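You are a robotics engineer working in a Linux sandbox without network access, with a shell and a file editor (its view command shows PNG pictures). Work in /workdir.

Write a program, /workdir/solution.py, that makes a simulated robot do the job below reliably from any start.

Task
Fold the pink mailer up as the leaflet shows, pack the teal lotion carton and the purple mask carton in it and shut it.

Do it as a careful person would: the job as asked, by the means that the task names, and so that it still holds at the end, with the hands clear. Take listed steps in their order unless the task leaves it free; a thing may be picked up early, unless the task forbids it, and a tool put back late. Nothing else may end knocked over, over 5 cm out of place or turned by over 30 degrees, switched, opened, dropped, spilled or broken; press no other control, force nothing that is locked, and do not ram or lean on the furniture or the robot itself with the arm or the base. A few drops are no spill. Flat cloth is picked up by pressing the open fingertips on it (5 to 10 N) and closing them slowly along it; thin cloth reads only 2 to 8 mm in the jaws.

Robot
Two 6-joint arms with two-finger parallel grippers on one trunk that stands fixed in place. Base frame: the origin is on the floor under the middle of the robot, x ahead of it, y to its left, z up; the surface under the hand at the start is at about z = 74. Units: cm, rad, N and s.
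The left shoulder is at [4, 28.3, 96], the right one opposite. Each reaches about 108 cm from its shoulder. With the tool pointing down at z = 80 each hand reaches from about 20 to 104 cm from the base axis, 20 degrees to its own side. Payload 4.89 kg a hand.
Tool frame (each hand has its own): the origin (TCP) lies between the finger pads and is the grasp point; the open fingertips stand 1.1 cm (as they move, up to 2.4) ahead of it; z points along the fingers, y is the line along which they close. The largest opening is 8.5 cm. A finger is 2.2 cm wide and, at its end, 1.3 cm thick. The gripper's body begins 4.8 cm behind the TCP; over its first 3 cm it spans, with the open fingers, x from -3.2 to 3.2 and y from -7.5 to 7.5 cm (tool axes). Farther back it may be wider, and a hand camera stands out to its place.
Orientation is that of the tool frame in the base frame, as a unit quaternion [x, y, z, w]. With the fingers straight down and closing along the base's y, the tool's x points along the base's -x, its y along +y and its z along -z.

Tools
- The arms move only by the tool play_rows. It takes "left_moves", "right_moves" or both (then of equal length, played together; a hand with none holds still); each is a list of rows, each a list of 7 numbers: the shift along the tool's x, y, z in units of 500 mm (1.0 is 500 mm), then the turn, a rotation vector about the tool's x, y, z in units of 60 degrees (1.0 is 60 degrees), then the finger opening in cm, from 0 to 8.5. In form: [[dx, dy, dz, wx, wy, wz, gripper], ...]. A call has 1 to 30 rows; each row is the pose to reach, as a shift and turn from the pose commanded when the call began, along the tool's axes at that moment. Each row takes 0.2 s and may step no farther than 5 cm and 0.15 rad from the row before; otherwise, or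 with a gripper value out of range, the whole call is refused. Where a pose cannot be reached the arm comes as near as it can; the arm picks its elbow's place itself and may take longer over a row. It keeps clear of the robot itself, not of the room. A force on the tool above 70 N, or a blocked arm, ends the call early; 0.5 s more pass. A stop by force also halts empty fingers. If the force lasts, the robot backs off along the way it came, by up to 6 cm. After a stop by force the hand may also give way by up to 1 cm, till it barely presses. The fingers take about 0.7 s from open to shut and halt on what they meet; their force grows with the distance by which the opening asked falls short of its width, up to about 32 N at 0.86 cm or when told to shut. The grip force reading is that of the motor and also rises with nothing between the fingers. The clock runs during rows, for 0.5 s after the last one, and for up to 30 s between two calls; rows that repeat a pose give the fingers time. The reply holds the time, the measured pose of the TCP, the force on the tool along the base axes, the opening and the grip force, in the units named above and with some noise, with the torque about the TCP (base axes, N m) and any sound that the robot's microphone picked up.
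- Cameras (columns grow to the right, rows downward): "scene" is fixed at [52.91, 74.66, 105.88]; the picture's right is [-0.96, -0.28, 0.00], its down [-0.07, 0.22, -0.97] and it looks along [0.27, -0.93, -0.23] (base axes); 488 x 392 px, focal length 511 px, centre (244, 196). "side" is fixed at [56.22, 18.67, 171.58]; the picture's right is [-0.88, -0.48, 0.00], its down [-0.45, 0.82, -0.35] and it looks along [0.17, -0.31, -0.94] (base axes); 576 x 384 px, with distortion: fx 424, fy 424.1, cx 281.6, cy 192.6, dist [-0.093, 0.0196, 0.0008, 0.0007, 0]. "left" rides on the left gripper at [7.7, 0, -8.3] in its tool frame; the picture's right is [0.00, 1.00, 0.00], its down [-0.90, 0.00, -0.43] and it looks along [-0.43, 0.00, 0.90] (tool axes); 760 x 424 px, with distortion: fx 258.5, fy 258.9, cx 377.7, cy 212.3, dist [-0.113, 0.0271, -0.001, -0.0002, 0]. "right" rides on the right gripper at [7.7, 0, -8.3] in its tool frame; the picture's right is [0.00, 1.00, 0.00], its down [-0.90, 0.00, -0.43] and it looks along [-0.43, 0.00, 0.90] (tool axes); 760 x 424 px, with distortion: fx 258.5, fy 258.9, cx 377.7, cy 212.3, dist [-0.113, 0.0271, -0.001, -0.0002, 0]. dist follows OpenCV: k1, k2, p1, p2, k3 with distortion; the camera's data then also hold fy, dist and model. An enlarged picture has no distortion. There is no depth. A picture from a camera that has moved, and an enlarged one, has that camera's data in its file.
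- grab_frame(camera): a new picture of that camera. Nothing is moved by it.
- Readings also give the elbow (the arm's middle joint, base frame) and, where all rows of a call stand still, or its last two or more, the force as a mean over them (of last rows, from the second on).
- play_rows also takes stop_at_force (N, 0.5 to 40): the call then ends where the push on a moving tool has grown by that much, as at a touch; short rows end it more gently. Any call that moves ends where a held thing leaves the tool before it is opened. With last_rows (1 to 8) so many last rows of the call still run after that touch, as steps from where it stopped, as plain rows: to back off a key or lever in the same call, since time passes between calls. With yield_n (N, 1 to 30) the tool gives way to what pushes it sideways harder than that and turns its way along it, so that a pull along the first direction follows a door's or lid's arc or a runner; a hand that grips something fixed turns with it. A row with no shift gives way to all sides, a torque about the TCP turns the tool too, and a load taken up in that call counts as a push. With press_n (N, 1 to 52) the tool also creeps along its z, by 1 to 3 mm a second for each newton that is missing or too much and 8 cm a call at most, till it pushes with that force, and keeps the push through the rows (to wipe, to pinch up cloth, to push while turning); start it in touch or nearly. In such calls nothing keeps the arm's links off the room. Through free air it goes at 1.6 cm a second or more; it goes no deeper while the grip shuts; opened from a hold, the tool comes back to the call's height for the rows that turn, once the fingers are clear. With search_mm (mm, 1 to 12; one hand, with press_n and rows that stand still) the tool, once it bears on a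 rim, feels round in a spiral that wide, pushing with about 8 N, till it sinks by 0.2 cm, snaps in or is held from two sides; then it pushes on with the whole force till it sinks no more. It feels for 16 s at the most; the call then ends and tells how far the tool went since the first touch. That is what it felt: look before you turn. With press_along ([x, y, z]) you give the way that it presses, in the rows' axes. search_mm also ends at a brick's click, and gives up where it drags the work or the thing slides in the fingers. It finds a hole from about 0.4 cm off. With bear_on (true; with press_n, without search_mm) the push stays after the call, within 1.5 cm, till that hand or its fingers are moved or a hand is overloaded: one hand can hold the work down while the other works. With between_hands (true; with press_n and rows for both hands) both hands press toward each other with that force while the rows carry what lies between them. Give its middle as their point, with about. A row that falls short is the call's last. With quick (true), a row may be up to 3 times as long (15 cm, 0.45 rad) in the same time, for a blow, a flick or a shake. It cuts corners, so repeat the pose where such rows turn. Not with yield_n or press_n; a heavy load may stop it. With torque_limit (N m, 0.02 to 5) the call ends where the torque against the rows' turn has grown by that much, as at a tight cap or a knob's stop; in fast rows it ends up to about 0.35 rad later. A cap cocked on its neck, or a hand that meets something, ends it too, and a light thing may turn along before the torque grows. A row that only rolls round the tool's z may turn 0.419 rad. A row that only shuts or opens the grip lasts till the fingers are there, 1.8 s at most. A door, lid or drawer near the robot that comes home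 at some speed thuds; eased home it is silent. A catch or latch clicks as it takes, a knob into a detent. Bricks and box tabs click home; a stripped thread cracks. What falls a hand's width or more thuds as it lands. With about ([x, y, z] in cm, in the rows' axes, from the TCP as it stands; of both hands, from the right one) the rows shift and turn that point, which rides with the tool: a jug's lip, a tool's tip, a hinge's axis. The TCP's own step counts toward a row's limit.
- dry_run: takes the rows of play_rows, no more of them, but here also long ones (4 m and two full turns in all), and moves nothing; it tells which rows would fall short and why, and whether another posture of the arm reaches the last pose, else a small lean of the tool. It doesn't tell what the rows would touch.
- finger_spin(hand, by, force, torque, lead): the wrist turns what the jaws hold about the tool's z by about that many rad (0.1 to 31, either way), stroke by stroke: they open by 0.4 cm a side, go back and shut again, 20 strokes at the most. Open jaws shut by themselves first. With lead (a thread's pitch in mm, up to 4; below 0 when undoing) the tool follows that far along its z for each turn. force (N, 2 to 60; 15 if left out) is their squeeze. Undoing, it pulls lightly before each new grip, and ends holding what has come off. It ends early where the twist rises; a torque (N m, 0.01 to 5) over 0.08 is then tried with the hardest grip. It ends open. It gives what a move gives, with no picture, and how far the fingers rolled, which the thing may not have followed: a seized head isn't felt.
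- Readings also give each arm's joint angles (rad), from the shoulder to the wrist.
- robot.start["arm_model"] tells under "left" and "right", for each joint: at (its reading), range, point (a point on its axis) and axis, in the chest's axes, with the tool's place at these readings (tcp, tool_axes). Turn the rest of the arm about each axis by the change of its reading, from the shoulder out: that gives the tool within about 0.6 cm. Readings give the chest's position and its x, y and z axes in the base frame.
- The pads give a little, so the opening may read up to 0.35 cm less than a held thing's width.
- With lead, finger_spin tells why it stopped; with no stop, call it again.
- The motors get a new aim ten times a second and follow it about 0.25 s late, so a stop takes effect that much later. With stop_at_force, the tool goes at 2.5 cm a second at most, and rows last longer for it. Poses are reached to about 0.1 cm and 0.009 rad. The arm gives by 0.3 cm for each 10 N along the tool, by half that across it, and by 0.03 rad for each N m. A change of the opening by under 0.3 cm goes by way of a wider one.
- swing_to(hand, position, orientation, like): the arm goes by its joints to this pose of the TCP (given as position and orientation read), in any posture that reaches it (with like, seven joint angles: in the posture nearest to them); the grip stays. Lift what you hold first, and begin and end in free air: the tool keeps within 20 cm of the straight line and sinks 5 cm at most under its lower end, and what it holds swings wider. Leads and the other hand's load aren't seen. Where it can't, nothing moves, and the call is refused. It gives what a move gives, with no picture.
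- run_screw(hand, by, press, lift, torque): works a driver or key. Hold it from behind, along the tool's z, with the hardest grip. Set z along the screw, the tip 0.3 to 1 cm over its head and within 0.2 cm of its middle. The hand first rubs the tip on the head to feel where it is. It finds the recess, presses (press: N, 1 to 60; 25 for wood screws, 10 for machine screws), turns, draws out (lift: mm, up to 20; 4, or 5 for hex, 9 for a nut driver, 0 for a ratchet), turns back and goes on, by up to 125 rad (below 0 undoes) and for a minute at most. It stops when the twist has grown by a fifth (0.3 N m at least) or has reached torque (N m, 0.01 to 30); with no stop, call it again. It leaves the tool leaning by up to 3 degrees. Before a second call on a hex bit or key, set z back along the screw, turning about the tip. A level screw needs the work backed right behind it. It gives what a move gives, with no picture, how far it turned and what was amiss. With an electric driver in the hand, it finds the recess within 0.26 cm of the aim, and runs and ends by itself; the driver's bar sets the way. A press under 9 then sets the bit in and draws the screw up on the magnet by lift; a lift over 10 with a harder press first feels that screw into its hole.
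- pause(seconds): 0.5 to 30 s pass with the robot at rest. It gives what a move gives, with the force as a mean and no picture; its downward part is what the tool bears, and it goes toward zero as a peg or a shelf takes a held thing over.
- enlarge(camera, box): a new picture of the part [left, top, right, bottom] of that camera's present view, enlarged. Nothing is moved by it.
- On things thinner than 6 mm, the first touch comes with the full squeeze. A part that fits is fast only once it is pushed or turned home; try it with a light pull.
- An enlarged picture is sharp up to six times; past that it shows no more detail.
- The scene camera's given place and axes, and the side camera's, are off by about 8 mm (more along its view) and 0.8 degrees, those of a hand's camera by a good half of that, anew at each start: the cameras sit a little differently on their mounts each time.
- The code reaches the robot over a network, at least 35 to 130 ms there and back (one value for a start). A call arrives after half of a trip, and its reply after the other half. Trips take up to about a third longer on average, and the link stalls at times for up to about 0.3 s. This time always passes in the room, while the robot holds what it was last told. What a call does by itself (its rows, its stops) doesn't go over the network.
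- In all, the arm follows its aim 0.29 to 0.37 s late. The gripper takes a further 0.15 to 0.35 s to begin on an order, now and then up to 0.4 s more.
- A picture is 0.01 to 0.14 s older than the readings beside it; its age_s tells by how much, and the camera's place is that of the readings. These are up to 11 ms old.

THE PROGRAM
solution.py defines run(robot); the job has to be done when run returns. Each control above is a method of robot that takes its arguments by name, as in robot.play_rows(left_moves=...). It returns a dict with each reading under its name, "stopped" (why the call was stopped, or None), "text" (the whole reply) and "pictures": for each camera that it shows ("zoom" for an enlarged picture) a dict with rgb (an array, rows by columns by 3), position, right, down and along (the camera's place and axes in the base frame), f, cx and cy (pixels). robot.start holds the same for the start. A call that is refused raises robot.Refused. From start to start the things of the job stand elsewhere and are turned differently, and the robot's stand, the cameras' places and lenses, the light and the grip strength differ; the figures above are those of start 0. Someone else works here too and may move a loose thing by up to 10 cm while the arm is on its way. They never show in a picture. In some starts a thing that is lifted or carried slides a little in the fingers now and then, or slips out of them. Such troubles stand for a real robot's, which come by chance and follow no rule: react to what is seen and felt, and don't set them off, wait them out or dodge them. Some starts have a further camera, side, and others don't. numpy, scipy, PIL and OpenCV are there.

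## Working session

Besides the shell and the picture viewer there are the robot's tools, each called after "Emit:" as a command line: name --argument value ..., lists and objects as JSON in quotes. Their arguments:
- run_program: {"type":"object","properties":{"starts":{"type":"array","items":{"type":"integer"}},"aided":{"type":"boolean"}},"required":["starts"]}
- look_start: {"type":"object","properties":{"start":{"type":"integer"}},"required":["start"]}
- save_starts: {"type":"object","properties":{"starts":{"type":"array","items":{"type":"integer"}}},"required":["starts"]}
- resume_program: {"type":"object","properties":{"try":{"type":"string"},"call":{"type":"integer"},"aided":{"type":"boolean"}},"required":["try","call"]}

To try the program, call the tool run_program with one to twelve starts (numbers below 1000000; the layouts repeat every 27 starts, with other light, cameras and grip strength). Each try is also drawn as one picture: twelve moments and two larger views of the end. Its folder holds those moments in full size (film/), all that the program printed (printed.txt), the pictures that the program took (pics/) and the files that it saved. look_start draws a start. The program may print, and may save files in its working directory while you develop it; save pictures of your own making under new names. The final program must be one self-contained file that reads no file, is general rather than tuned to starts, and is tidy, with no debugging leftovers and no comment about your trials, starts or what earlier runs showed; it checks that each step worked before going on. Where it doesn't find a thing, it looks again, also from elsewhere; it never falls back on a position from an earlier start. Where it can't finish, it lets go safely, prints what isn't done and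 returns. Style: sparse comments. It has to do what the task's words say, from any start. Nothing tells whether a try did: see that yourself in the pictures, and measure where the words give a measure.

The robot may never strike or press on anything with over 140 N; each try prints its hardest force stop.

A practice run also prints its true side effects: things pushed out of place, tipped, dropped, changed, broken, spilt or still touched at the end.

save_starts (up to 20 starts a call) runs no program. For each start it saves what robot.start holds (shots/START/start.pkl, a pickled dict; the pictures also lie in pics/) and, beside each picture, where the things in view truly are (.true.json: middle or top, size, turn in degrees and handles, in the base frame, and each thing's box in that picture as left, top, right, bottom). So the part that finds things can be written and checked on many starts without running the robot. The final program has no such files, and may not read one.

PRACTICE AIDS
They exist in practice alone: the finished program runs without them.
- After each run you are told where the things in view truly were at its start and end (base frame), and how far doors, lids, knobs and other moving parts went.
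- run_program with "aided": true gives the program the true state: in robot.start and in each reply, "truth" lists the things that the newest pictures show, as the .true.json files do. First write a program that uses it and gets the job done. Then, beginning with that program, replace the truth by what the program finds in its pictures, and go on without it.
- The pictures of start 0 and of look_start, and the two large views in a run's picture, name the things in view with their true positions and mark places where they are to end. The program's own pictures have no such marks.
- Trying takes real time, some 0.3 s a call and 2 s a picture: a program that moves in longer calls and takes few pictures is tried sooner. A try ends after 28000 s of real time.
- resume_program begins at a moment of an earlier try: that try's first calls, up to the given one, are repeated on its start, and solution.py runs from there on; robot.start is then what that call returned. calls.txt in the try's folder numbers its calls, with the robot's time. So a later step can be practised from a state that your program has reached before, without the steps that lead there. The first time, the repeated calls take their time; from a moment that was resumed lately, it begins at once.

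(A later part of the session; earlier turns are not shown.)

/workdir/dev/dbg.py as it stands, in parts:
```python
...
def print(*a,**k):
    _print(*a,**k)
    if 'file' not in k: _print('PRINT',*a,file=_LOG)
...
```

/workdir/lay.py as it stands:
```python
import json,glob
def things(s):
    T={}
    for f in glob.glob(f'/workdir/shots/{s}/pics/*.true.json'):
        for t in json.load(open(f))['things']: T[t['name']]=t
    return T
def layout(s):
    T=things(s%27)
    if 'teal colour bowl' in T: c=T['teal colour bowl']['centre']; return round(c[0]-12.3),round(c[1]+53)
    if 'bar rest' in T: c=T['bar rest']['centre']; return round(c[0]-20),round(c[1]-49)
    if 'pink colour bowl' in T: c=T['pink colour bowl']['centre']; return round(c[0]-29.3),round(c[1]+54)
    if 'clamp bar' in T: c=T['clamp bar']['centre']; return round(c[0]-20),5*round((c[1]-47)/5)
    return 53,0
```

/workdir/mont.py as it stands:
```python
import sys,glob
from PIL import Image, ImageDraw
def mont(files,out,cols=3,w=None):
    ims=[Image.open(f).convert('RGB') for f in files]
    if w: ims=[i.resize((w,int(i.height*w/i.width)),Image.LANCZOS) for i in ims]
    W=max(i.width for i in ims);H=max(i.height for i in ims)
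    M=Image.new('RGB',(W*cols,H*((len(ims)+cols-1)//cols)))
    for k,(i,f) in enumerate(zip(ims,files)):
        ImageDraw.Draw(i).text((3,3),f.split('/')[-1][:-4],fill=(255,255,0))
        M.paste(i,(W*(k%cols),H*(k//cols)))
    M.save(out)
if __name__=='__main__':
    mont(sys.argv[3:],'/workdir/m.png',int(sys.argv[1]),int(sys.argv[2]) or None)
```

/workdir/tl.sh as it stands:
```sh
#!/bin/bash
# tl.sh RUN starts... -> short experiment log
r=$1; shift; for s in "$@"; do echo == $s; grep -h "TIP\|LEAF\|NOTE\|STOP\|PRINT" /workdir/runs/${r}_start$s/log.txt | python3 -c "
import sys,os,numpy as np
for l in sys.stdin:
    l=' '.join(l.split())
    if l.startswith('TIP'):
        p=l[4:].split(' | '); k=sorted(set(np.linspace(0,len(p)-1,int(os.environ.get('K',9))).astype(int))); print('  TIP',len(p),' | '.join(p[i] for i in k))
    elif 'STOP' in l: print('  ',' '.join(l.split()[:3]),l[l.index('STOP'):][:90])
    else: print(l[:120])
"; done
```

```bash
cd /workdir; for s in 4 23; do echo == $s; tail -n 7 runs/058_start$s/log.txt | cut -c1-210; done; echo == 0; tail -n 7 runs/058_start0/log.txt | cut -c1-210;  echo == 14; tail -n 14 runs/058_start14/log.txt | cut -c1-210; echo == 18; tail -n 6 runs/058_start18/log.txt | cut -c1-210
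```

```text
== 4
=== step 1 fold the back wall up after call 9
  NOTE draw left inner 4.3
#10 t21 slide:1096 l[81.8 18.7 88. ] r[ 75.9 -14.8  87.9] lF[ 0. -0.  0.]g0.01 rF[-0.  0.  0.]g0.00 | [75.0, -4.2, 74.2] -21 t1 F=1 B=-1 rt=1 ri=1   
#11 t22 slide:1099 l[81.8 18.9 79.3] r[ 75.7 -14.7  79.5] lF[-0.  0. -0.]g0.01 rF[-0. -0.  0.]g0.00 | [75.1, -4.3, 74.2] -21 t1 F=1 B=-1 rt=1 ri=1   
#12 t24 slide:1100 l[81.8 18.6 77.5] r[ 75.8 -14.8  77.6] lF[0. 1. 0.]g0.01 rF[-0.  0. -0.]g0.00 | [75.2, -4.3, 74.2] -21 t1 F=1 B=-1 rt=1 ri=1   
#13 t26 slide:1102 l[81.9 18.6 76.8] r[ 75.9 -14.9  76.8] lF[-1. -1.  9.]g0.01 rF[-0.  2. 10.]g0.00 | [75.3, -4.4, 74.2] -21 t1 F=1 B=-1 rt=1 ri=1   
#14 t28 slide:1103 l[76.9 18.7 77. ] r[ 71.2 -14.9  77. ] lF[-1. -1.  3.]g0.01 rF[0. 3. 3.]g0.00 | [72.3, -4.5, 74.2] -19 t1 B=-1 rfe=1 lfe=1   STOP stopped in row 9 (right hand): the force on the tool passed i
== 23
   TRUE [61.9, 20.8, 74.3] -140 t1 F=-1 rbe=1 ro=1
  LEAF True [0.8] [83.68 7.15] -88.9  [-7.6  0.3]
  NOTE draw front 0.1
#20 t42 slide:1096 l[60.5 31.8 88. ] r[76.4  2.  88. ] lF[1. 0. 0.]g0.00 rF[1. 0. 0.]g0.01 | [62.0, 20.9, 74.2] -141 t0 L=1 T=-2 lw=2   
#21 t44 slide:1099 l[60.5 31.8 79.5] r[76.3  2.1 79.6] lF[1. 1. 0.]g0.00 rF[-1.  1.  0.]g0.01 | [62.4, 21.1, 74.1] -141 t0 L=1 T=-2 lw=2   
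#22 t45 slide:1100 l[60.6 31.8 77.5] r[76.3  2.  77.6] lF[-0. -0.  1.]g0.00 rF[ 0. -0.  0.]g0.01 | [62.8, 21.4, 74.2] -142 t0 L=1 T=-2 lw=2   
#23 t47 slide:1102 l[60.6 32.  77. ] r[76.3  2.  77.1] lF[-0.  2.  6.]g0.00 rF[ 1.  0. -0.]g0.01 | [63.0, 21.6, 74.2] -142 t0 L=1 T=-2 lfe=1 lw=2   STOP stopped in row 5 (left hand): the force on the tool passe
== 0
#47 t90 take_wall:948 r[58.1  0.5 78.5] lF[ 0. -0. -0.]g0.02 rF[-0. -0.  8.]g0.53 | [68.0, 1.2, 74.1] -86 t0 F=41   
#48 t92 take_wall:949 r[58.1  0.5 78.5] lF[ 0.  0. -0.]g0.02 rF[-2. -0. 10.]g0.53 | [68.2, 1.2, 74.1] -86 t0 F=39   
#49 t95 take_wall:952 r[62.7  0.7 80. ] lF[ 1. -0. -0.]g0.02 rF[-7. -3. 14.]g0.61 | [71.8, 1.4, 74.2] -85 t0 F=43   
#50 t96 pinch:1158 r[62.7  0.7 80.1] lF[ 0.  0. -0.]g0.02 rF[-1. -0.  4.]g0.55 | [72.0, 1.5, 74.1] -85 t0 F=42   
#51 t99 take_wall:954 r[62.7  0.7 80.2] lF[0. 0. 0.]g0.02 rF[0. 0. 0.]g1.01 | [72.6, 1.6, 74.2] -85 t0 F=20   
#52 t103 take_wall:955 r[62.8  0.7 76.7] lF[ 0.  0. -0.]g0.02 rF[-1. -0.  9.]g0.88 | [72.8, 1.6, 74.3] -86 t2 F=2 B=-2   
#53 t104 pinch:1158 r[62.8  0.7 76.7] lF[0. 0. 0.]g0.02 rF[-2. -1. 11.]g0.02 | [73.0, 1.6, 74.3] -86 t2 F=2 B=-2   
== 14
  LEAF True [0.97] [94.78 12.14] -96.4  [1.9 5.2]
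  NOTE draw right inner -1.8
#37 t71 take_wall:947 l[59.4 23.1 76.1] lF[ 0.  1. -1.]g8.51 rF[ 0. -1.  0.]g0.00 | [78.2, 15.1, 74.2] 164 t1    
#38 t74 take_wall:948 l[61.1 22.4 78.1] lF[0. 0. 4.]g0.31 rF[ 0. -0. -0.]g0.00 | [78.2, 14.1, 74.2] 163 t1 rt=13 ri=37   
#39 t75 take_wall:949 l[61.  22.4 78.2] lF[ 0. -0.  4.]g0.31 rF[-0. -0.  0.]g0.00 | [78.0, 13.9, 74.2] 162 t1 rt=12 ri=37   
#40 t78 take_wall:952 l[65.7 21.4 79.8] lF[-2. -2.  1.]g0.31 rF[ 0. -0. -0.]g0.00 | [79.4, 13.4, 74.2] 160 t1 B=1 ro=3 rt=14 ri=73   
#41 t79 pinch:1158 l[65.7 21.4 79.8] lF[-0. -0.  1.]g0.31 rF[-0. -0. -0.]g0.00 | [79.4, 13.5, 74.2] 160 t1 B=1 ro=4 rt=13 ri=73   
#42 t80 take_wall:954 l[65.7 21.4 79.8] lF[-1.  0.  0.]g0.98 rF[-0. -0.  0.]g0.00 | [79.8, 12.9, 74.2] 162 t1 ro=7 rt=11 ri=63   
#43 t84 take_wall:955 l[65.8 21.4 76.7] lF[ 0. -0.  9.]g0.41 rF[0. 0. 0.]g0.00 | [79.5, 12.7, 74.2] 165 t0 lo=2 rt=8 ri=80   
#44 t85 pinch:1158 l[65.8 21.5 76.7] lF[ 1. -0.  9.]g0.36 rF[ 0. -0. -0.]g0.00 | [79.5, 12.6, 74.2] 164 t0 lo=2 rt=7 ri=82   
#45 t88 take_wall:957 l[58.5 21.3 76.9] lF[-0.  2.  2.]g0.32 rF[-1. -0. -0.]g0.00 | [71.5, 12.0, 74.2] 162 t0 rt=15 ri=86   
#46 t91 watch:1012 l[58.9 21.2 76.8] r[76.3 -0.7 90.1] lF[0. 1. 1.]g0.32 rF[ 1.  0. -0.]g8.53 | [71.6, 11.7, 74.2] 161 t1 ro=-1 rt=13 lt=2 ri=88 lw=1   
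  SEE False n2 q[0.02, 0.4] 0.3s [72.76 16.17] 160.1 ri=100 
   TRUE [71.6, 11.7, 74.2] 161 t1 ro=-1 rt=13 lt=2 ri=88 lw=1
== 18
#171 t975 strain:992 l[48.4 -8.1 77.4] lF[49. -9. -1.]g0.46 rF[-48.   9.  12.]g8.67 | [63.5, -11.7, 74.5] -10 t1 B=-1 lt=7 ri=4 li=85   
  TIP t2 0.57 A17,1 g0.30 M0.1 B14,5 | t6 1.07 A35,1 g0.26 M0.1 B31,9 | t10 1.43 A46,1 g0.30 M0.1 B41,10 | t15 1.56 A49,0 g0.35 M0.1 B46,11 | t22 1.65 A50,0 g0.35 M0.2 B47,11 | t33 1.70 A49,-0 g0.35 M0.1 B48,11
#172 t976 watch:1012 l[47.6 -7.9 76.9] r[ 84.  -15.8  81.3] lF[2. 2. 0.]g0.32 rF[ 2.  0. -1.]g8.54 | [62.4, -11.8, 74.7] -11 t3 B=-2 ro=1 lo=2 rt=-1 lt=13 ri=-2 li=86 lw=1   STOP stopped in row 4 (right hand): 
#173 t978 watch:1012 l[48.7 -8.1 77.5] r[ 75.3 -29.5  90.1] lF[1. 0. 0.]g0.29 rF[-0. -1.  0.]g8.54 | [63.6, -11.8, 74.6] -11 t3 F=2 B=-1 ro=1 lo=3 lt=11 li=82 lw=1   
  SEE False n2 q[0.45, 0.45] 0.3s [65.10 -12.58] -11.2 li=100 
   TRUE [63.6, -11.8, 74.6] -11 t3 F=2 B=-1 ro=1 lo=3 lt=11 li=82 lw=1
```

```bash
cd /workdir; cat t9.py; python3 t9.py >/dev/null 2>&1; python3 -c "
from PIL import Image; print(Image.open('/workdir/m.png').size)"
```

```text
exec(open('vt.py').read())
import pickle
L=pickle.load(open('leaflets.pkl','rb')); ims=[]
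def px(p): return (int(200-p[1]*3.4), int(290-(p[0]-40)*3.4))
for s in (0,4,6,13,14,17,18,21,22,23):
    T=things(s); m=T['pink mailer']; st=dict(x=m['centre'][0],y=m['centre'][1],z=74,yaw=m['yaw']); e,o=layout(s)
    im=np.full((300,400,3),255,np.uint8); cv2.line(im,px((e,-60)),px((e,60)),(0,0,0))
    c=MAILER.corners(st)
    for k,f in enumerate(MAILER.first):
        n=MAILER.first[k+1] if k+1<len(MAILER.first) else len(c)
        cv2.polylines(im,[np.array([px(p) for p in c[f:n]])],True,(220,60,120))
    b=place_of(L[s]); cv2.polylines(im,[np.array([px(b.at(*p,0)) for p in ((-21,0),(21,0),(21,14),(-21,14))])],True,(0,0,200))
    for ca,col in ((TEAL,(0,150,150)),(PURPLE,(120,0,200))):
        t=T[ca.name]; cv2.fillPoly(im,[np.array([px(p) for p in ca.corners(dict(x=t['centre'][0],y=t['centre'][1],z=74,yaw=t['yaw']))[:4]])],col)
    cv2.circle(im,px((e+12.3,o-53)),22,(90,90,90)); cv2.circle(im,px((e+20,o+47)),12,(90,90,90))
    cv2.putText(im,f"{s} e{e} over{e-c[:,0].min():.1f} L{L[s]['x']:.0f} {L[s]['yaw']:.0f}",(5,15),0,.5,(0,0,0)); ims.append(im)
tile(ims,4)
(1600, 900)
```

View /workdir/m.png

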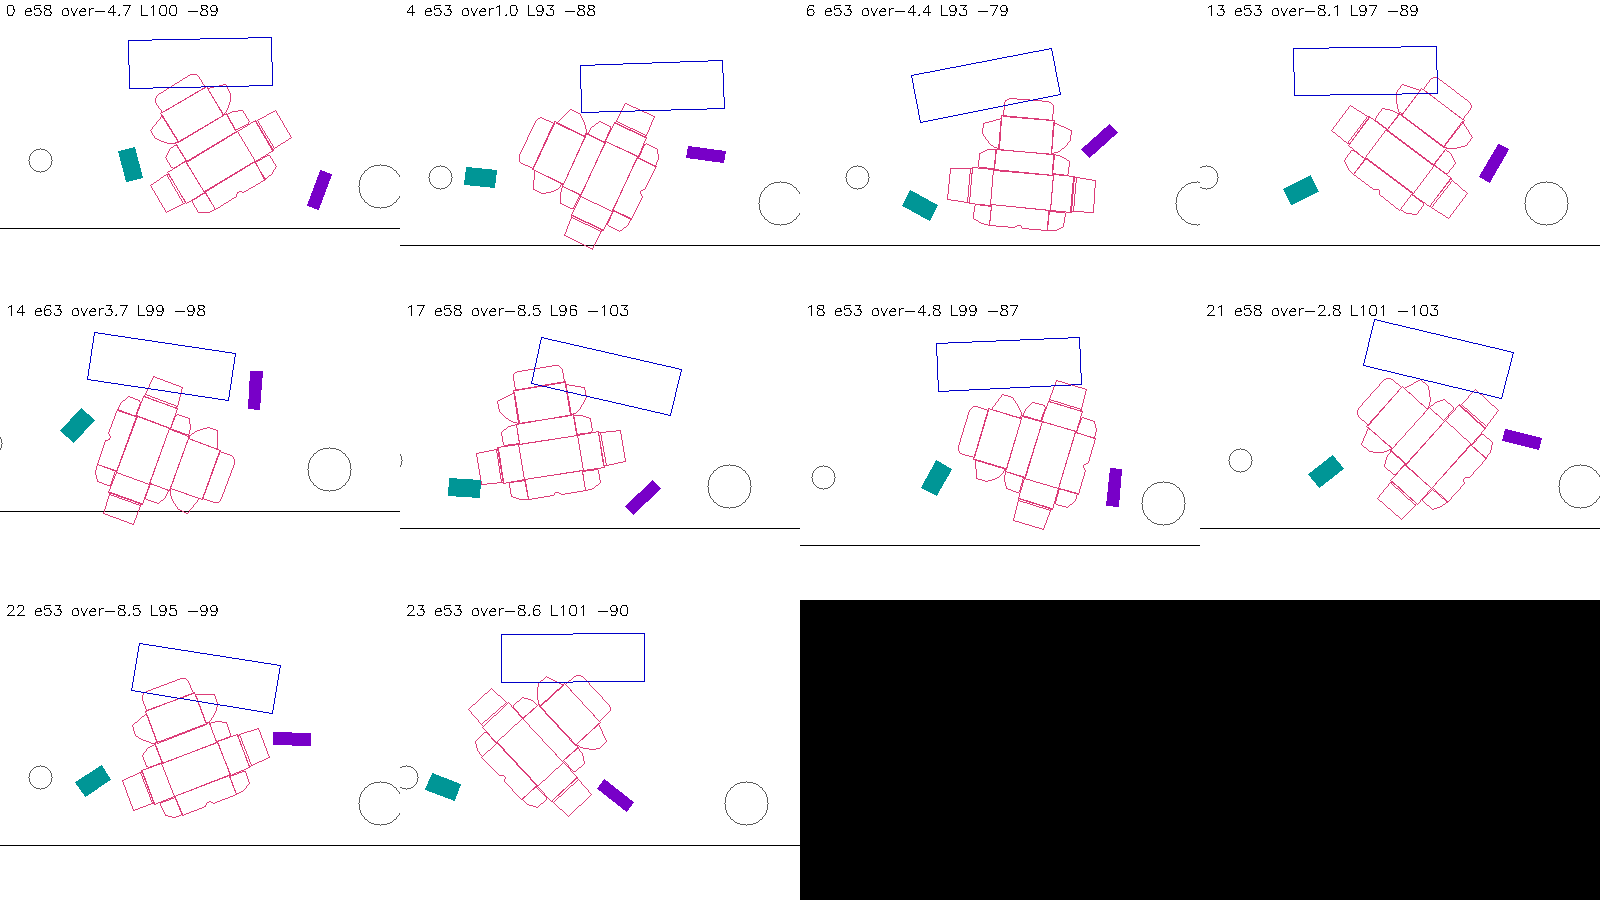

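```bash
cd /workdir; cat dev/x7.py | cut -c1-220; ls -d runs/055*; K=7 ./tl.sh 055 $(ls -d runs/055* | sed 's/.*start//') | cut -c1-330
```

```text
def _look(self):
    self.locate()
    return self.see_leaflet(self.views) or self.see_leaflet(self.tour(SURVEY[:1]))
def _tr(self):
    T = _truth(self.arms.last); m = T.get('pink mailer')
    return (f"{m['centre'][0]} " if m else '') + ' '.join(f"{s}{T[k]['now']:.0f}" for k, s in _SH.items() if k in T and abs(T[k]['now']) > 2.5)
def _tipit(self, e, limit, far):
    arms = self.arms
    board, (along, depth) = place_of(self.leaflet), self.catch()
    firm = Plan.distance(~Plan.cover(MAILER, self.mailer)) > .9
    x, y = Plan.local(board)
    cost = np.where(firm & (y < -e), -y + .25 * np.abs(x - along), 99)
    P = vec(*Plan.grid.reshape(-1, 2)[cost.argmin()], self.top + CARD)
    px = board.local(P)[0]
    side = 1 if px > 5 else -1 if px < -5 else (1 if P[1] < 0 else -1)
    hand, pusher = HAND[side], HAND[-side]
    hold = against(P, UP, self.spot.on(side).tool(-50, 38, 90))
    for v in (24, 22, 20, 17):
        point = board.at(px - 9 * side, v * cos(61), .4 + v * sin(61))
        push = against(point, board.dir(0, -sin(61), cos(61)), self.spot.on(-side).tool(-65, 70))
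        u = board.dir(0, 1, 0)
        if arms.reaches(pusher, shifted(push, -8 * u + 3 * UP), shifted(push, 6 * u)): break
    _log(f'  NOTE tip e{e} P{board.local(P)} v{v} holder {hand}')
    arms.go(hand, shifted(hold, 10 * UP - 6 * u), shifted(hold, 1 * UP), settle=1)
    arms.go(pusher, shifted(push, -8 * u + 3 * UP), shifted(push, -1 * u), settle=1)
    arms.bear(hand, 30); arms.bear(hand, 52)
    z0 = arms.pose(hand)[0][2]; out = []; d = -1
    for k in range(16):
        f = np.linalg.norm(arms.force(pusher))
        if f > limit or d > far: break
        by = 1.2 if f < 10 else .6 if f < limit - 12 else .3
        why = arms.move({pusher: [shifted(arms.aim[pusher], by * u)]}, settle=3); d += by
        out.append(f"{d:.1f} {-arms.force(pusher) @ u:.0f},{arms.force(pusher)[2]:.0f} H{arms.force(hand) @ u:.0f},{arms.force(hand)[2]:.0f} z{arms.pose(hand)[0][2] - z0:.1f} [{_tr(self)}]" + ('!' if why else ''))
        if why: break
    self.robot.grab_frame(camera='scene')
    arms.wait(12)
    out.append(f"W {-arms.force(pusher) @ u:.0f},{arms.force(pusher)[2]:.0f} H{arms.force(hand) @ u:.0f},{arms.force(hand)[2]:.0f} [{_tr(self)}]")
    _log('  TIP', ' | '.join(out[1:]))
    arms.move({pusher: [shifted(push, -2 * u)]}, step=.6)
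    arms.move({pusher: [shifted(push, -10 * u + 3 * UP)]})
    arms.aim[hand] = (*arms.pose(hand), 0)
    arms.move({hand: [shifted(arms.aim[hand], 2 * UP), shifted(hold, 12 * UP - 8 * u)]}, step=1.5)
def _fb(self):
    try:
        for _ in range(2):
            blank = place_of(self.mailer); draw = min(self.leaflet['x'] - 89, 9)
            if draw < 2: break
            try: self.slide(Place(blank.origin - vec(draw, 0, 0), blank.yaw), exact=False)
            except Trouble: self.retreat()
            self.leaflet['x'] -= draw / 2
            _look(self)
            if not self.catch(): raise SystemExit('FREE by dragging')
        for e, limit, far in ((1.3, 45, 6), (5, 45, 9), (1.3, 50, 6)):
            try: _tipit(self, e, limit, far)
            except Trouble as t: _log('  NOTE', t); self.retreat()
            _look(self)
            if not self.catch(): raise SystemExit('FREE')
    except Trouble as t: raise SystemExit(str(t))
    raise SystemExit('caught')
Job.free_blank = _fb
runs/055_start0
runs/055_start13
runs/055_start17
runs/055_start18
runs/055_start22
runs/055_start4
== 0
LEAF True [0.88] [100.24 -0.56] -88.5 [-3. 3.5]
LEAF True [1.03] [93.97 -0.48] -89.6 [-2.9 3.8]
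LEAF True [0.99] [90.75 -0.46] -90.1 [-2.7 3.8]
NOTE tip e1.3 P[-2.96 -1.75 0.24] v24 holder left
  TIP 10 1.4 14,1 H1,51 z0.0 [68.8 ] | 2.0 19,0 H5,52 z0.0 [69.2 ] | 3.2 17,1 H1,52 z-0.0 [70.4 ] | 3.8 19,2 H3,51 z-0.1 [70.9 ] | 5.0 19,3 H3,51 z-0.1 [72.1 ] | 5.6 20,4 H3,51 z-0.1 [72.7 ] | W 10,5 H3,51 [73.6 ]
LEAF True [0.98] [95.65 -2.21] -81.7 [-3.6 5.2]
NOTE tip e5 P[-3.99 -5.13 0.24] v17 holder left
  TIP 10 1.4 -1,0 H-12,53 z0.0 [76.7 T14] | 2.6 -0,0 H-11,53 z0.0 [76.7 T14] | 4.4 19,6 H0,52 z0.2 [77.1 L7 T14] | 5.0 26,9 H6,52 z0.3 [77.4 L9 T12] | 5.9 35,14 H16,52 z0.4 [78.0 L13 T8] | 6.2 35,15 H14,51 z0.3 [78.4 L14 T6] | W 32,14 H14,51 [78.5 L13 T6]
LEAF True [0.78] [99.81 -3.02] -75.2 [-5.1 4.7]
NOTE tip e1.3 P[-6.05 -1.31 0.24] v17 holder left
  TIP 3 1.4 26,1 H11,49 z-0.0 [78.5 T26] | 2.0 33,2 H20,48 z-0.0 [79.0 T26]! | W 20,3 H17,50 [79.1 T26]
LEAF True [0.81] [99.27 -2.45] -73.0 [-4.5 4.9]
== 13
LEAF True [0.86] [97.28 9.89] -89.9 [16.1 5.1]
LEAF True [1.02] [92.93 8.76] -91.8 [16.1 5.1]
LEAF True [1.02] [91.55 8.33] -93.2 [16.2 5.3]
NOTE tip e1.3 P[16.45 -1.63 0.24] v24 holder right
  TIP 15 1.4 18,1 H3,49 z0.0 [71.8 ] | 2.6 28,2 H15,50 z-0.0 [72.4 ] | 3.5 37,4 H24,48 z-0.0 [73.0 ] | 4.4 40,3 H25,50 z-0.1 [73.7 ] | 5.0 42,5 H25,50 z-0.1 [74.4 ] | 5.6 41,6 H24,49 z-0.1 [75.0 ] | W 23,9 H20,50 [76.1 ]
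LEAF True [0.94] [97.09 8.32] -104.4 [16.4 5.1]
NOTE tip e5 P[17.1 -5. 0.24] v17 holder right
  TIP 6 1.4 13,3 H2,49 z-0.0 [75.5 ] | 2.0 19,4 H5,49 z-0.0 [75.9 ] | 2.6 26,4 H10,50 z-0.0 [76.4 ] | 3.2 38,5 H13,49 z-0.0 [76.5 ] | 3.5 49,5 H16,49 z0.0 [76.6 ] | W 44,5 H15,51 [76.6 ]
LEAF True [1.06] [99.08 7.50] -110.7 [16.6 5.3]
NOTE tip e1.3 P[16.53 -1.3 0.24] v17 holder right
   #93 t184 _tipit:1542 STOP stopped in row 2 (left hand): the force on the tool passed its limit at 78 N (the rea
  TIP 8 1.4 38,2 H4,51 z0.0 [76.0 T4] | 1.7 41,3 H10,50 z0.0 [76.1 T4] | 2.0 50,3 H13,50 z0.0 [76.1 T10] | 2.3 48,6 H19,49 z0.0 [76.1 T14] | 2.6 46,14 H23,49 z-0.0 [76.2 T14] | 2.9 44,23 H23,50 z-0.0 [76.3 T14] | W 5,2 H0,9 [76.6 T12]
LEAF True [1.02] [100.00 6.36] -108.2 [16.7 5.8]
== 17
LEAF True [0.88] [95.20 -0.27] -102.6 [-13.7 7.7]
LEAF True [0.93] [90.97 -0.05] -101.9 [-13.8 7.7]
NOTE tip e1.3 P[-14.07 -1.4 0.24] v22 holder left
  TIP 14 1.4 11,1 H-3,50 z0.0 [74.8 ] | 2.6 23,2 H9,49 z0.0 [75.2 ] | 3.8 33,3 H21,49 z0.0 [75.6 ] | 4.4 37,2 H24,50 z0.0 [75.8 ] | 5.0 38,3 H23,50 z0.0 [76.2 ] | 5.6 40,4 H24,50 z0.0 [76.6 ] | W 30,7 H19,51 [77.3 ]
LEAF True [0.92] [94.83 -0.96] -89.9 [-13.9 7.7]
NOTE tip e5 P[-13.97 -5.3 0.24] v17 holder left
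  TIP 9 1.4 13,1 H1,49 z-0.0 [76.2 ] | 2.0 18,1 H6,50 z-0.0 [76.4 ] | 2.6 19,2 H10,50 z0.0 [76.6 ] | 3.8 36,4 H24,49 z0.1 [77.3 ] | 4.1 37,4 H24,50 z0.1 [77.5 ] | 4.4 39,6 H24,49 z0.1 [77.7 ] | W 24,8 H22,50 [77.6 ]
LEAF True [0.93] [97.08 -0.17] -80.4 [-14. 7.6]
NOTE tip e1.3 P[-13.58 -1.34 0.24] v17 holder left
  TIP 4 1.4 10,1 H-0,50 z0.0 [76.6 ] | 2.0 10,2 H5,50 z0.0 [76.8 ] | 2.6 4,3 H4,50 z0.0 [76.8 ]! | W 3,3 H7,50 [76.9 ]
LEAF True [0.92] [97.40 -0.14] -76.0 [-14.1 7.6]
== 18
LEAF True [0.89] [98.66 -3.23] -87.8 [15.5 2.4]
LEAF True [0.96] [91.76 -3.10] -86.1 [15.1 2.2]
LEAF True [0.97] [89.81 -2.78] -86.7 [15.4 2.6]
NOTE tip e1.3 P[15.15 -1.68 0.24] v17 holder right
  TIP 15 1.4 17,3 H-1,50 z-0.0 [71.7 ri5] | 2.6 28,4 H12,49 z0.0 [72.3 ri5] | 3.5 35,6 H21,50 z0.0 [72.7 ri5] | 4.4 40,7 H23,49 z0.0 [73.3 ri6] | 5.0 38,8 H22,49 z0.0 [73.9 ri6] | 5.6 38,9 H22,49 z0.0 [74.4 ri6] | W 38,12 H22,50 [75.1 ri6]
LEAF True [0.96] [94.14 -3.01] -99.5 [15.7 2.9]
NOTE tip e5 P[16.04 -5.08 0.24] v17 holder right
  TIP 4 1.4 17,3 H-4,50 z-0.0 [74.3 rt4] | 2.0 20,5 H3,50 z-0.0 [75.0 rt6] | 2.6 20,6 H6,51 z-0.0 [75.4 rt6]! | W 21,7 H7,50 [75.6 rt7]
LEAF True [0.97] [95.32 -3.57] -104.9 [15.2 3.4]
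NOTE tip e1.3 P[15.32 -1.42 0.24] v17 holder right
  TIP 3 1.4 20,3 H6,49 z0.0 [75.9 ri3] | 2.0 16,3 H5,50 z0.0 [75.9 ri3]! | W 12,3 H6,50 [75.9 ri3]
LEAF True [0.89] [96.06 -3.82] -108.5 [15.2 3.5]
== 22
LEAF True [0.92] [99.74 -1.94] -99.1 [-5.7 6.6]
LEAF True [1.01] [98.14 -0.47] -96.0 [-5.7 6.4]
LEAF True [0.98] [94.45 -0.38] -96.5 [-5.5 6.4]
NOTE tip e1.3 P[-5.24 -1.56 0.24] v24 holder left
  TIP 7 1.4 -0,0 H-13,51 z0.0 [78.6 lbe3] | 2.6 -0,-0 H-12,51 z-0.0 [78.6 lbe3] | 3.8 -0,0 H-12,51 z-0.0 [78.7 lbe3] | 5.0 13,1 H-3,49 z0.0 [79.1 lbe3] | 5.6 22,0 H6,50 z-0.0 [79.4 lbe3] | 6.2 28,1 H13,50 z0.0 [79.6 lbe3]! | W 21,2 H13,50 [79.7 lbe3]
LEAF True [1.01] [102.68 -0.69] -96.4 [-4.7 6. ]
NOTE tip e5 P[-4.63 -5.23 0.24] v17 holder left
   #65 t130 _tipit:1542 STOP stopped in row 4 (left hand): the force on the tool passed its limit at 70 N (the rea
  TIP 1 W 0,0 H-4,9 [85.9 ]
LEAF True [0.97] [106.16 -4.07] -86.8 [-4.9 6.4]
NOTE tip e1.3 P[-5.15 -1.38 0.24] v17 holder left
NOTE a move was stopped: out of reach
LEAF True [0.98] [106.16 -4.25] -86.6 [-4.8 6.3]
== 4
LEAF True [0.84] [92.63 -15.95] -88.8 [-6.5 3.2]
LEAF True [0.91] [90.90 -16.20] -86.7 [-6.2 4.6]
NOTE tip e1.3 P[-6.3 -1.54 0.24] v24 holder left
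  TIP 10 1.4 19,2 H6,49 z-0.0 [73.9 rt8 ri-5 rw-5] | 2.0 23,4 H11,52 z-0.0 [74.2 B3 rt11 ri-8 rw-9] | 3.2 23,7 H11,51 z-0.1 [74.9 B5 L4 rt19 ri-16 rw-16] | 3.8 25,7 H11,51 z-0.1 [75.2 B6 L4 rt22 ri-19 rw-18] | 5.0 27,9 H12,51 z-0.1 [76.0 B8 L5 rt24 ri-22 rw-23] | 5.6 27,9 H11,51 z-0.1 [76.3 B8 L6 rt25 ri-22 rw-24] | W 9,4 H7,52 
LEAF True [0.84] [97.41 -18.53] -76.3 [-6.7 4.8]
NOTE tip e5 P[-6.41 -5.04 0.24] v22 holder left
   #49 t107 _tipit:1542 STOP stopped in row 3 (left hand): the force on the tool passed its limit at 70 N (the rea
  TIP 2 1.4 7,2 H5,51 z0.3 [80.5 rt11 ri-11 rw-5]! | W 0,0 H-1,6 [81.8 rt9 ri-10 rw-5]
LEAF True [0.87] [100.59 -19.26] -75.2 [-5.9 5.3]
NOTE tip e1.3 P[-6.84 -1.39 0.24] v17 holder left
NOTE a move was stopped: out of reach
LEAF True [0.86] [99.24 -18.38] -75.5 [-6.1 5.4]
```

```bash
cd /workdir; a=$(ls runs/058_start14/pics/*.png | tail -2); b=$(ls runs/058_start18/pics/*.png | tail -2); c=$(ls runs/058_start13/pics/*.png | tail -2); python3 mont.py 2 640 $a $b $c; cat vt.py | head -40; cat t17.py | head -50
```

```text
import glob,json,time,sys
exec(open('/workdir/dev/core.py').read()); exec(open('/workdir/dev/see.py').read())
np.set_printoptions(precision=2, suppress=True, linewidth=170)
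from lay import things,layout
def pic(f):
    c=json.load(open(f[:-4]+'.json')); c['rgb']=cv2.imread(f)[...,::-1].copy(); return c
def views_of(files,cams=None):
    cams=cams or {h:Camera() for h in HANDS}; o=[]
    for f in files:
        p=pic(f); v=View(p,cams['left' if 'left' in f else 'right']); v.rgb=p['rgb']; o.append(v)
    return o,cams
def overlay(v,items,zoom=1,crop=None):
    im=cv2.resize(v.rgb,None,fx=zoom,fy=zoom,interpolation=cv2.INTER_CUBIC); P=[]
    for shape,st in items:
        keep,skin,px,n=border(shape,st,v); k2,_,found,_,_=edges(shape,st,v,3); P+=list(v.project(shape.rim(st)))
        for p in px: cv2.circle(im,tuple(np.round(((p+.5)*zoom-.5)*8).astype(int)),8,(0,0,255),-1,cv2.LINE_AA,3)
        for p in found: cv2.circle(im,tuple(np.round(((p+.5)*zoom-.5)*8).astype(int)),6,(255,255,0),-1,cv2.LINE_AA,3)
    if crop:
        c=(np.min(P,0)+np.max(P,0))/2*zoom; im=cv2.getRectSubPix(im,crop,tuple(map(float,c)))
    return im
def tile(ims,n,out='m.png'):
    ims=list(ims)+[ims[0]*0]*(-len(ims)%n)
    cv2.imwrite(out,np.vstack([np.hstack(ims[i:i+n]) for i in range(0,len(ims),n)])[...,::-1])
def fmt(st): return ' '.join(f'{k}={v:.2f}' for k,v in st.items())
__name__='x'; exec(open('t16.py').read())
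HANDLES={'front':7,'flap':5.5,'left inner':3.2,'right inner':3.2}
def fork(frame,beta,gamma):
    up,n,ex=frame.dir(0,cos(61),sin(61)),frame.dir(0,-sin(61),cos(61)),frame.dir(1,0,0)
    back=cos(beta)*(cos(gamma)*up+sin(gamma)*ex)+sin(beta)*n
    x=cos(beta)*n-sin(beta)*(cos(gamma)*up+sin(gamma)*ex)
    return np.column_stack([x,np.cross(-back,x),-back])
for s in (0,4,6,13,14,17,18,22,23):
  for square in (1,0):
    T=things(s); m=T['pink mailer']; m=dict(x=m['centre'][0],y=m['centre'][1],z=74,yaw=m['yaw']); e,o=layout(s); lf=dict(L[s])
    blank,board=place_of(m),place_of(lf)
    x,y,_=board.local(MAILER.rim(m)).T; u=(np.abs(x)<21)&(y>-.3); along=(x[u].min()+x[u].max())/2
    catch=blank.local(board.at(along,0,0))[:2]
    name=min(HANDLES,key=lambda n:unit(catch-PANELS[n][1])@PANELS[n][2]+.5*blank.dir(*PANELS[n][2],0)[0])
    _,point,(x,y),_=PANELS[name]
    if square and name!='front': continue
    far=blank.local(board.at(along,-28,0))[:2] if square else catch
    point=point+vec(y,-x)*np.clip((far-point)@vec(y,-x),-HANDLES[name],HANDLES[name])
    c=Place(blank.at(*point,.12),blank.yaw+np.degrees(np.arctan2(x,-y)))
    d=c.origin[0]-e-2; m['x']-=d; lf['x']-=d
    c=Place(c.origin-[d,0,0],c.yaw); board=place_of(lf); catch=board.at(along,0,0); way=unit((catch-c.origin)*[1,1,0])
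    print(s,name,'drag %.1f'%d,c.origin[:2],'along %.0f'%along,catch[:2],'crease %.0f board %.0f'%tuple(np.degrees(np.arcsin(way@q.dir(1,0,0))) for q in (c,board)),end=' ')
    for side in (-1,1):
        f=c.on(side); out=[]
        a=solve(HAND[side],tip(f.at(0,0,.2),f.tool(-90,-8,90)))
        for beta,gamma in ((35,0),(35,20),(35,35),(48,25)):
            R=fork(board.on(-side),beta,gamma)
            b=solve(HAND[-side],tip(catch+[1,0,3],R,8.5)); out.append('%.0f%s'%(gap(a[2],b[2]),'!' if b[0]>.1 or b[1][2]<.2 else ''))
        print('|',HAND[side][0],*out,end=' ')
    print()
```

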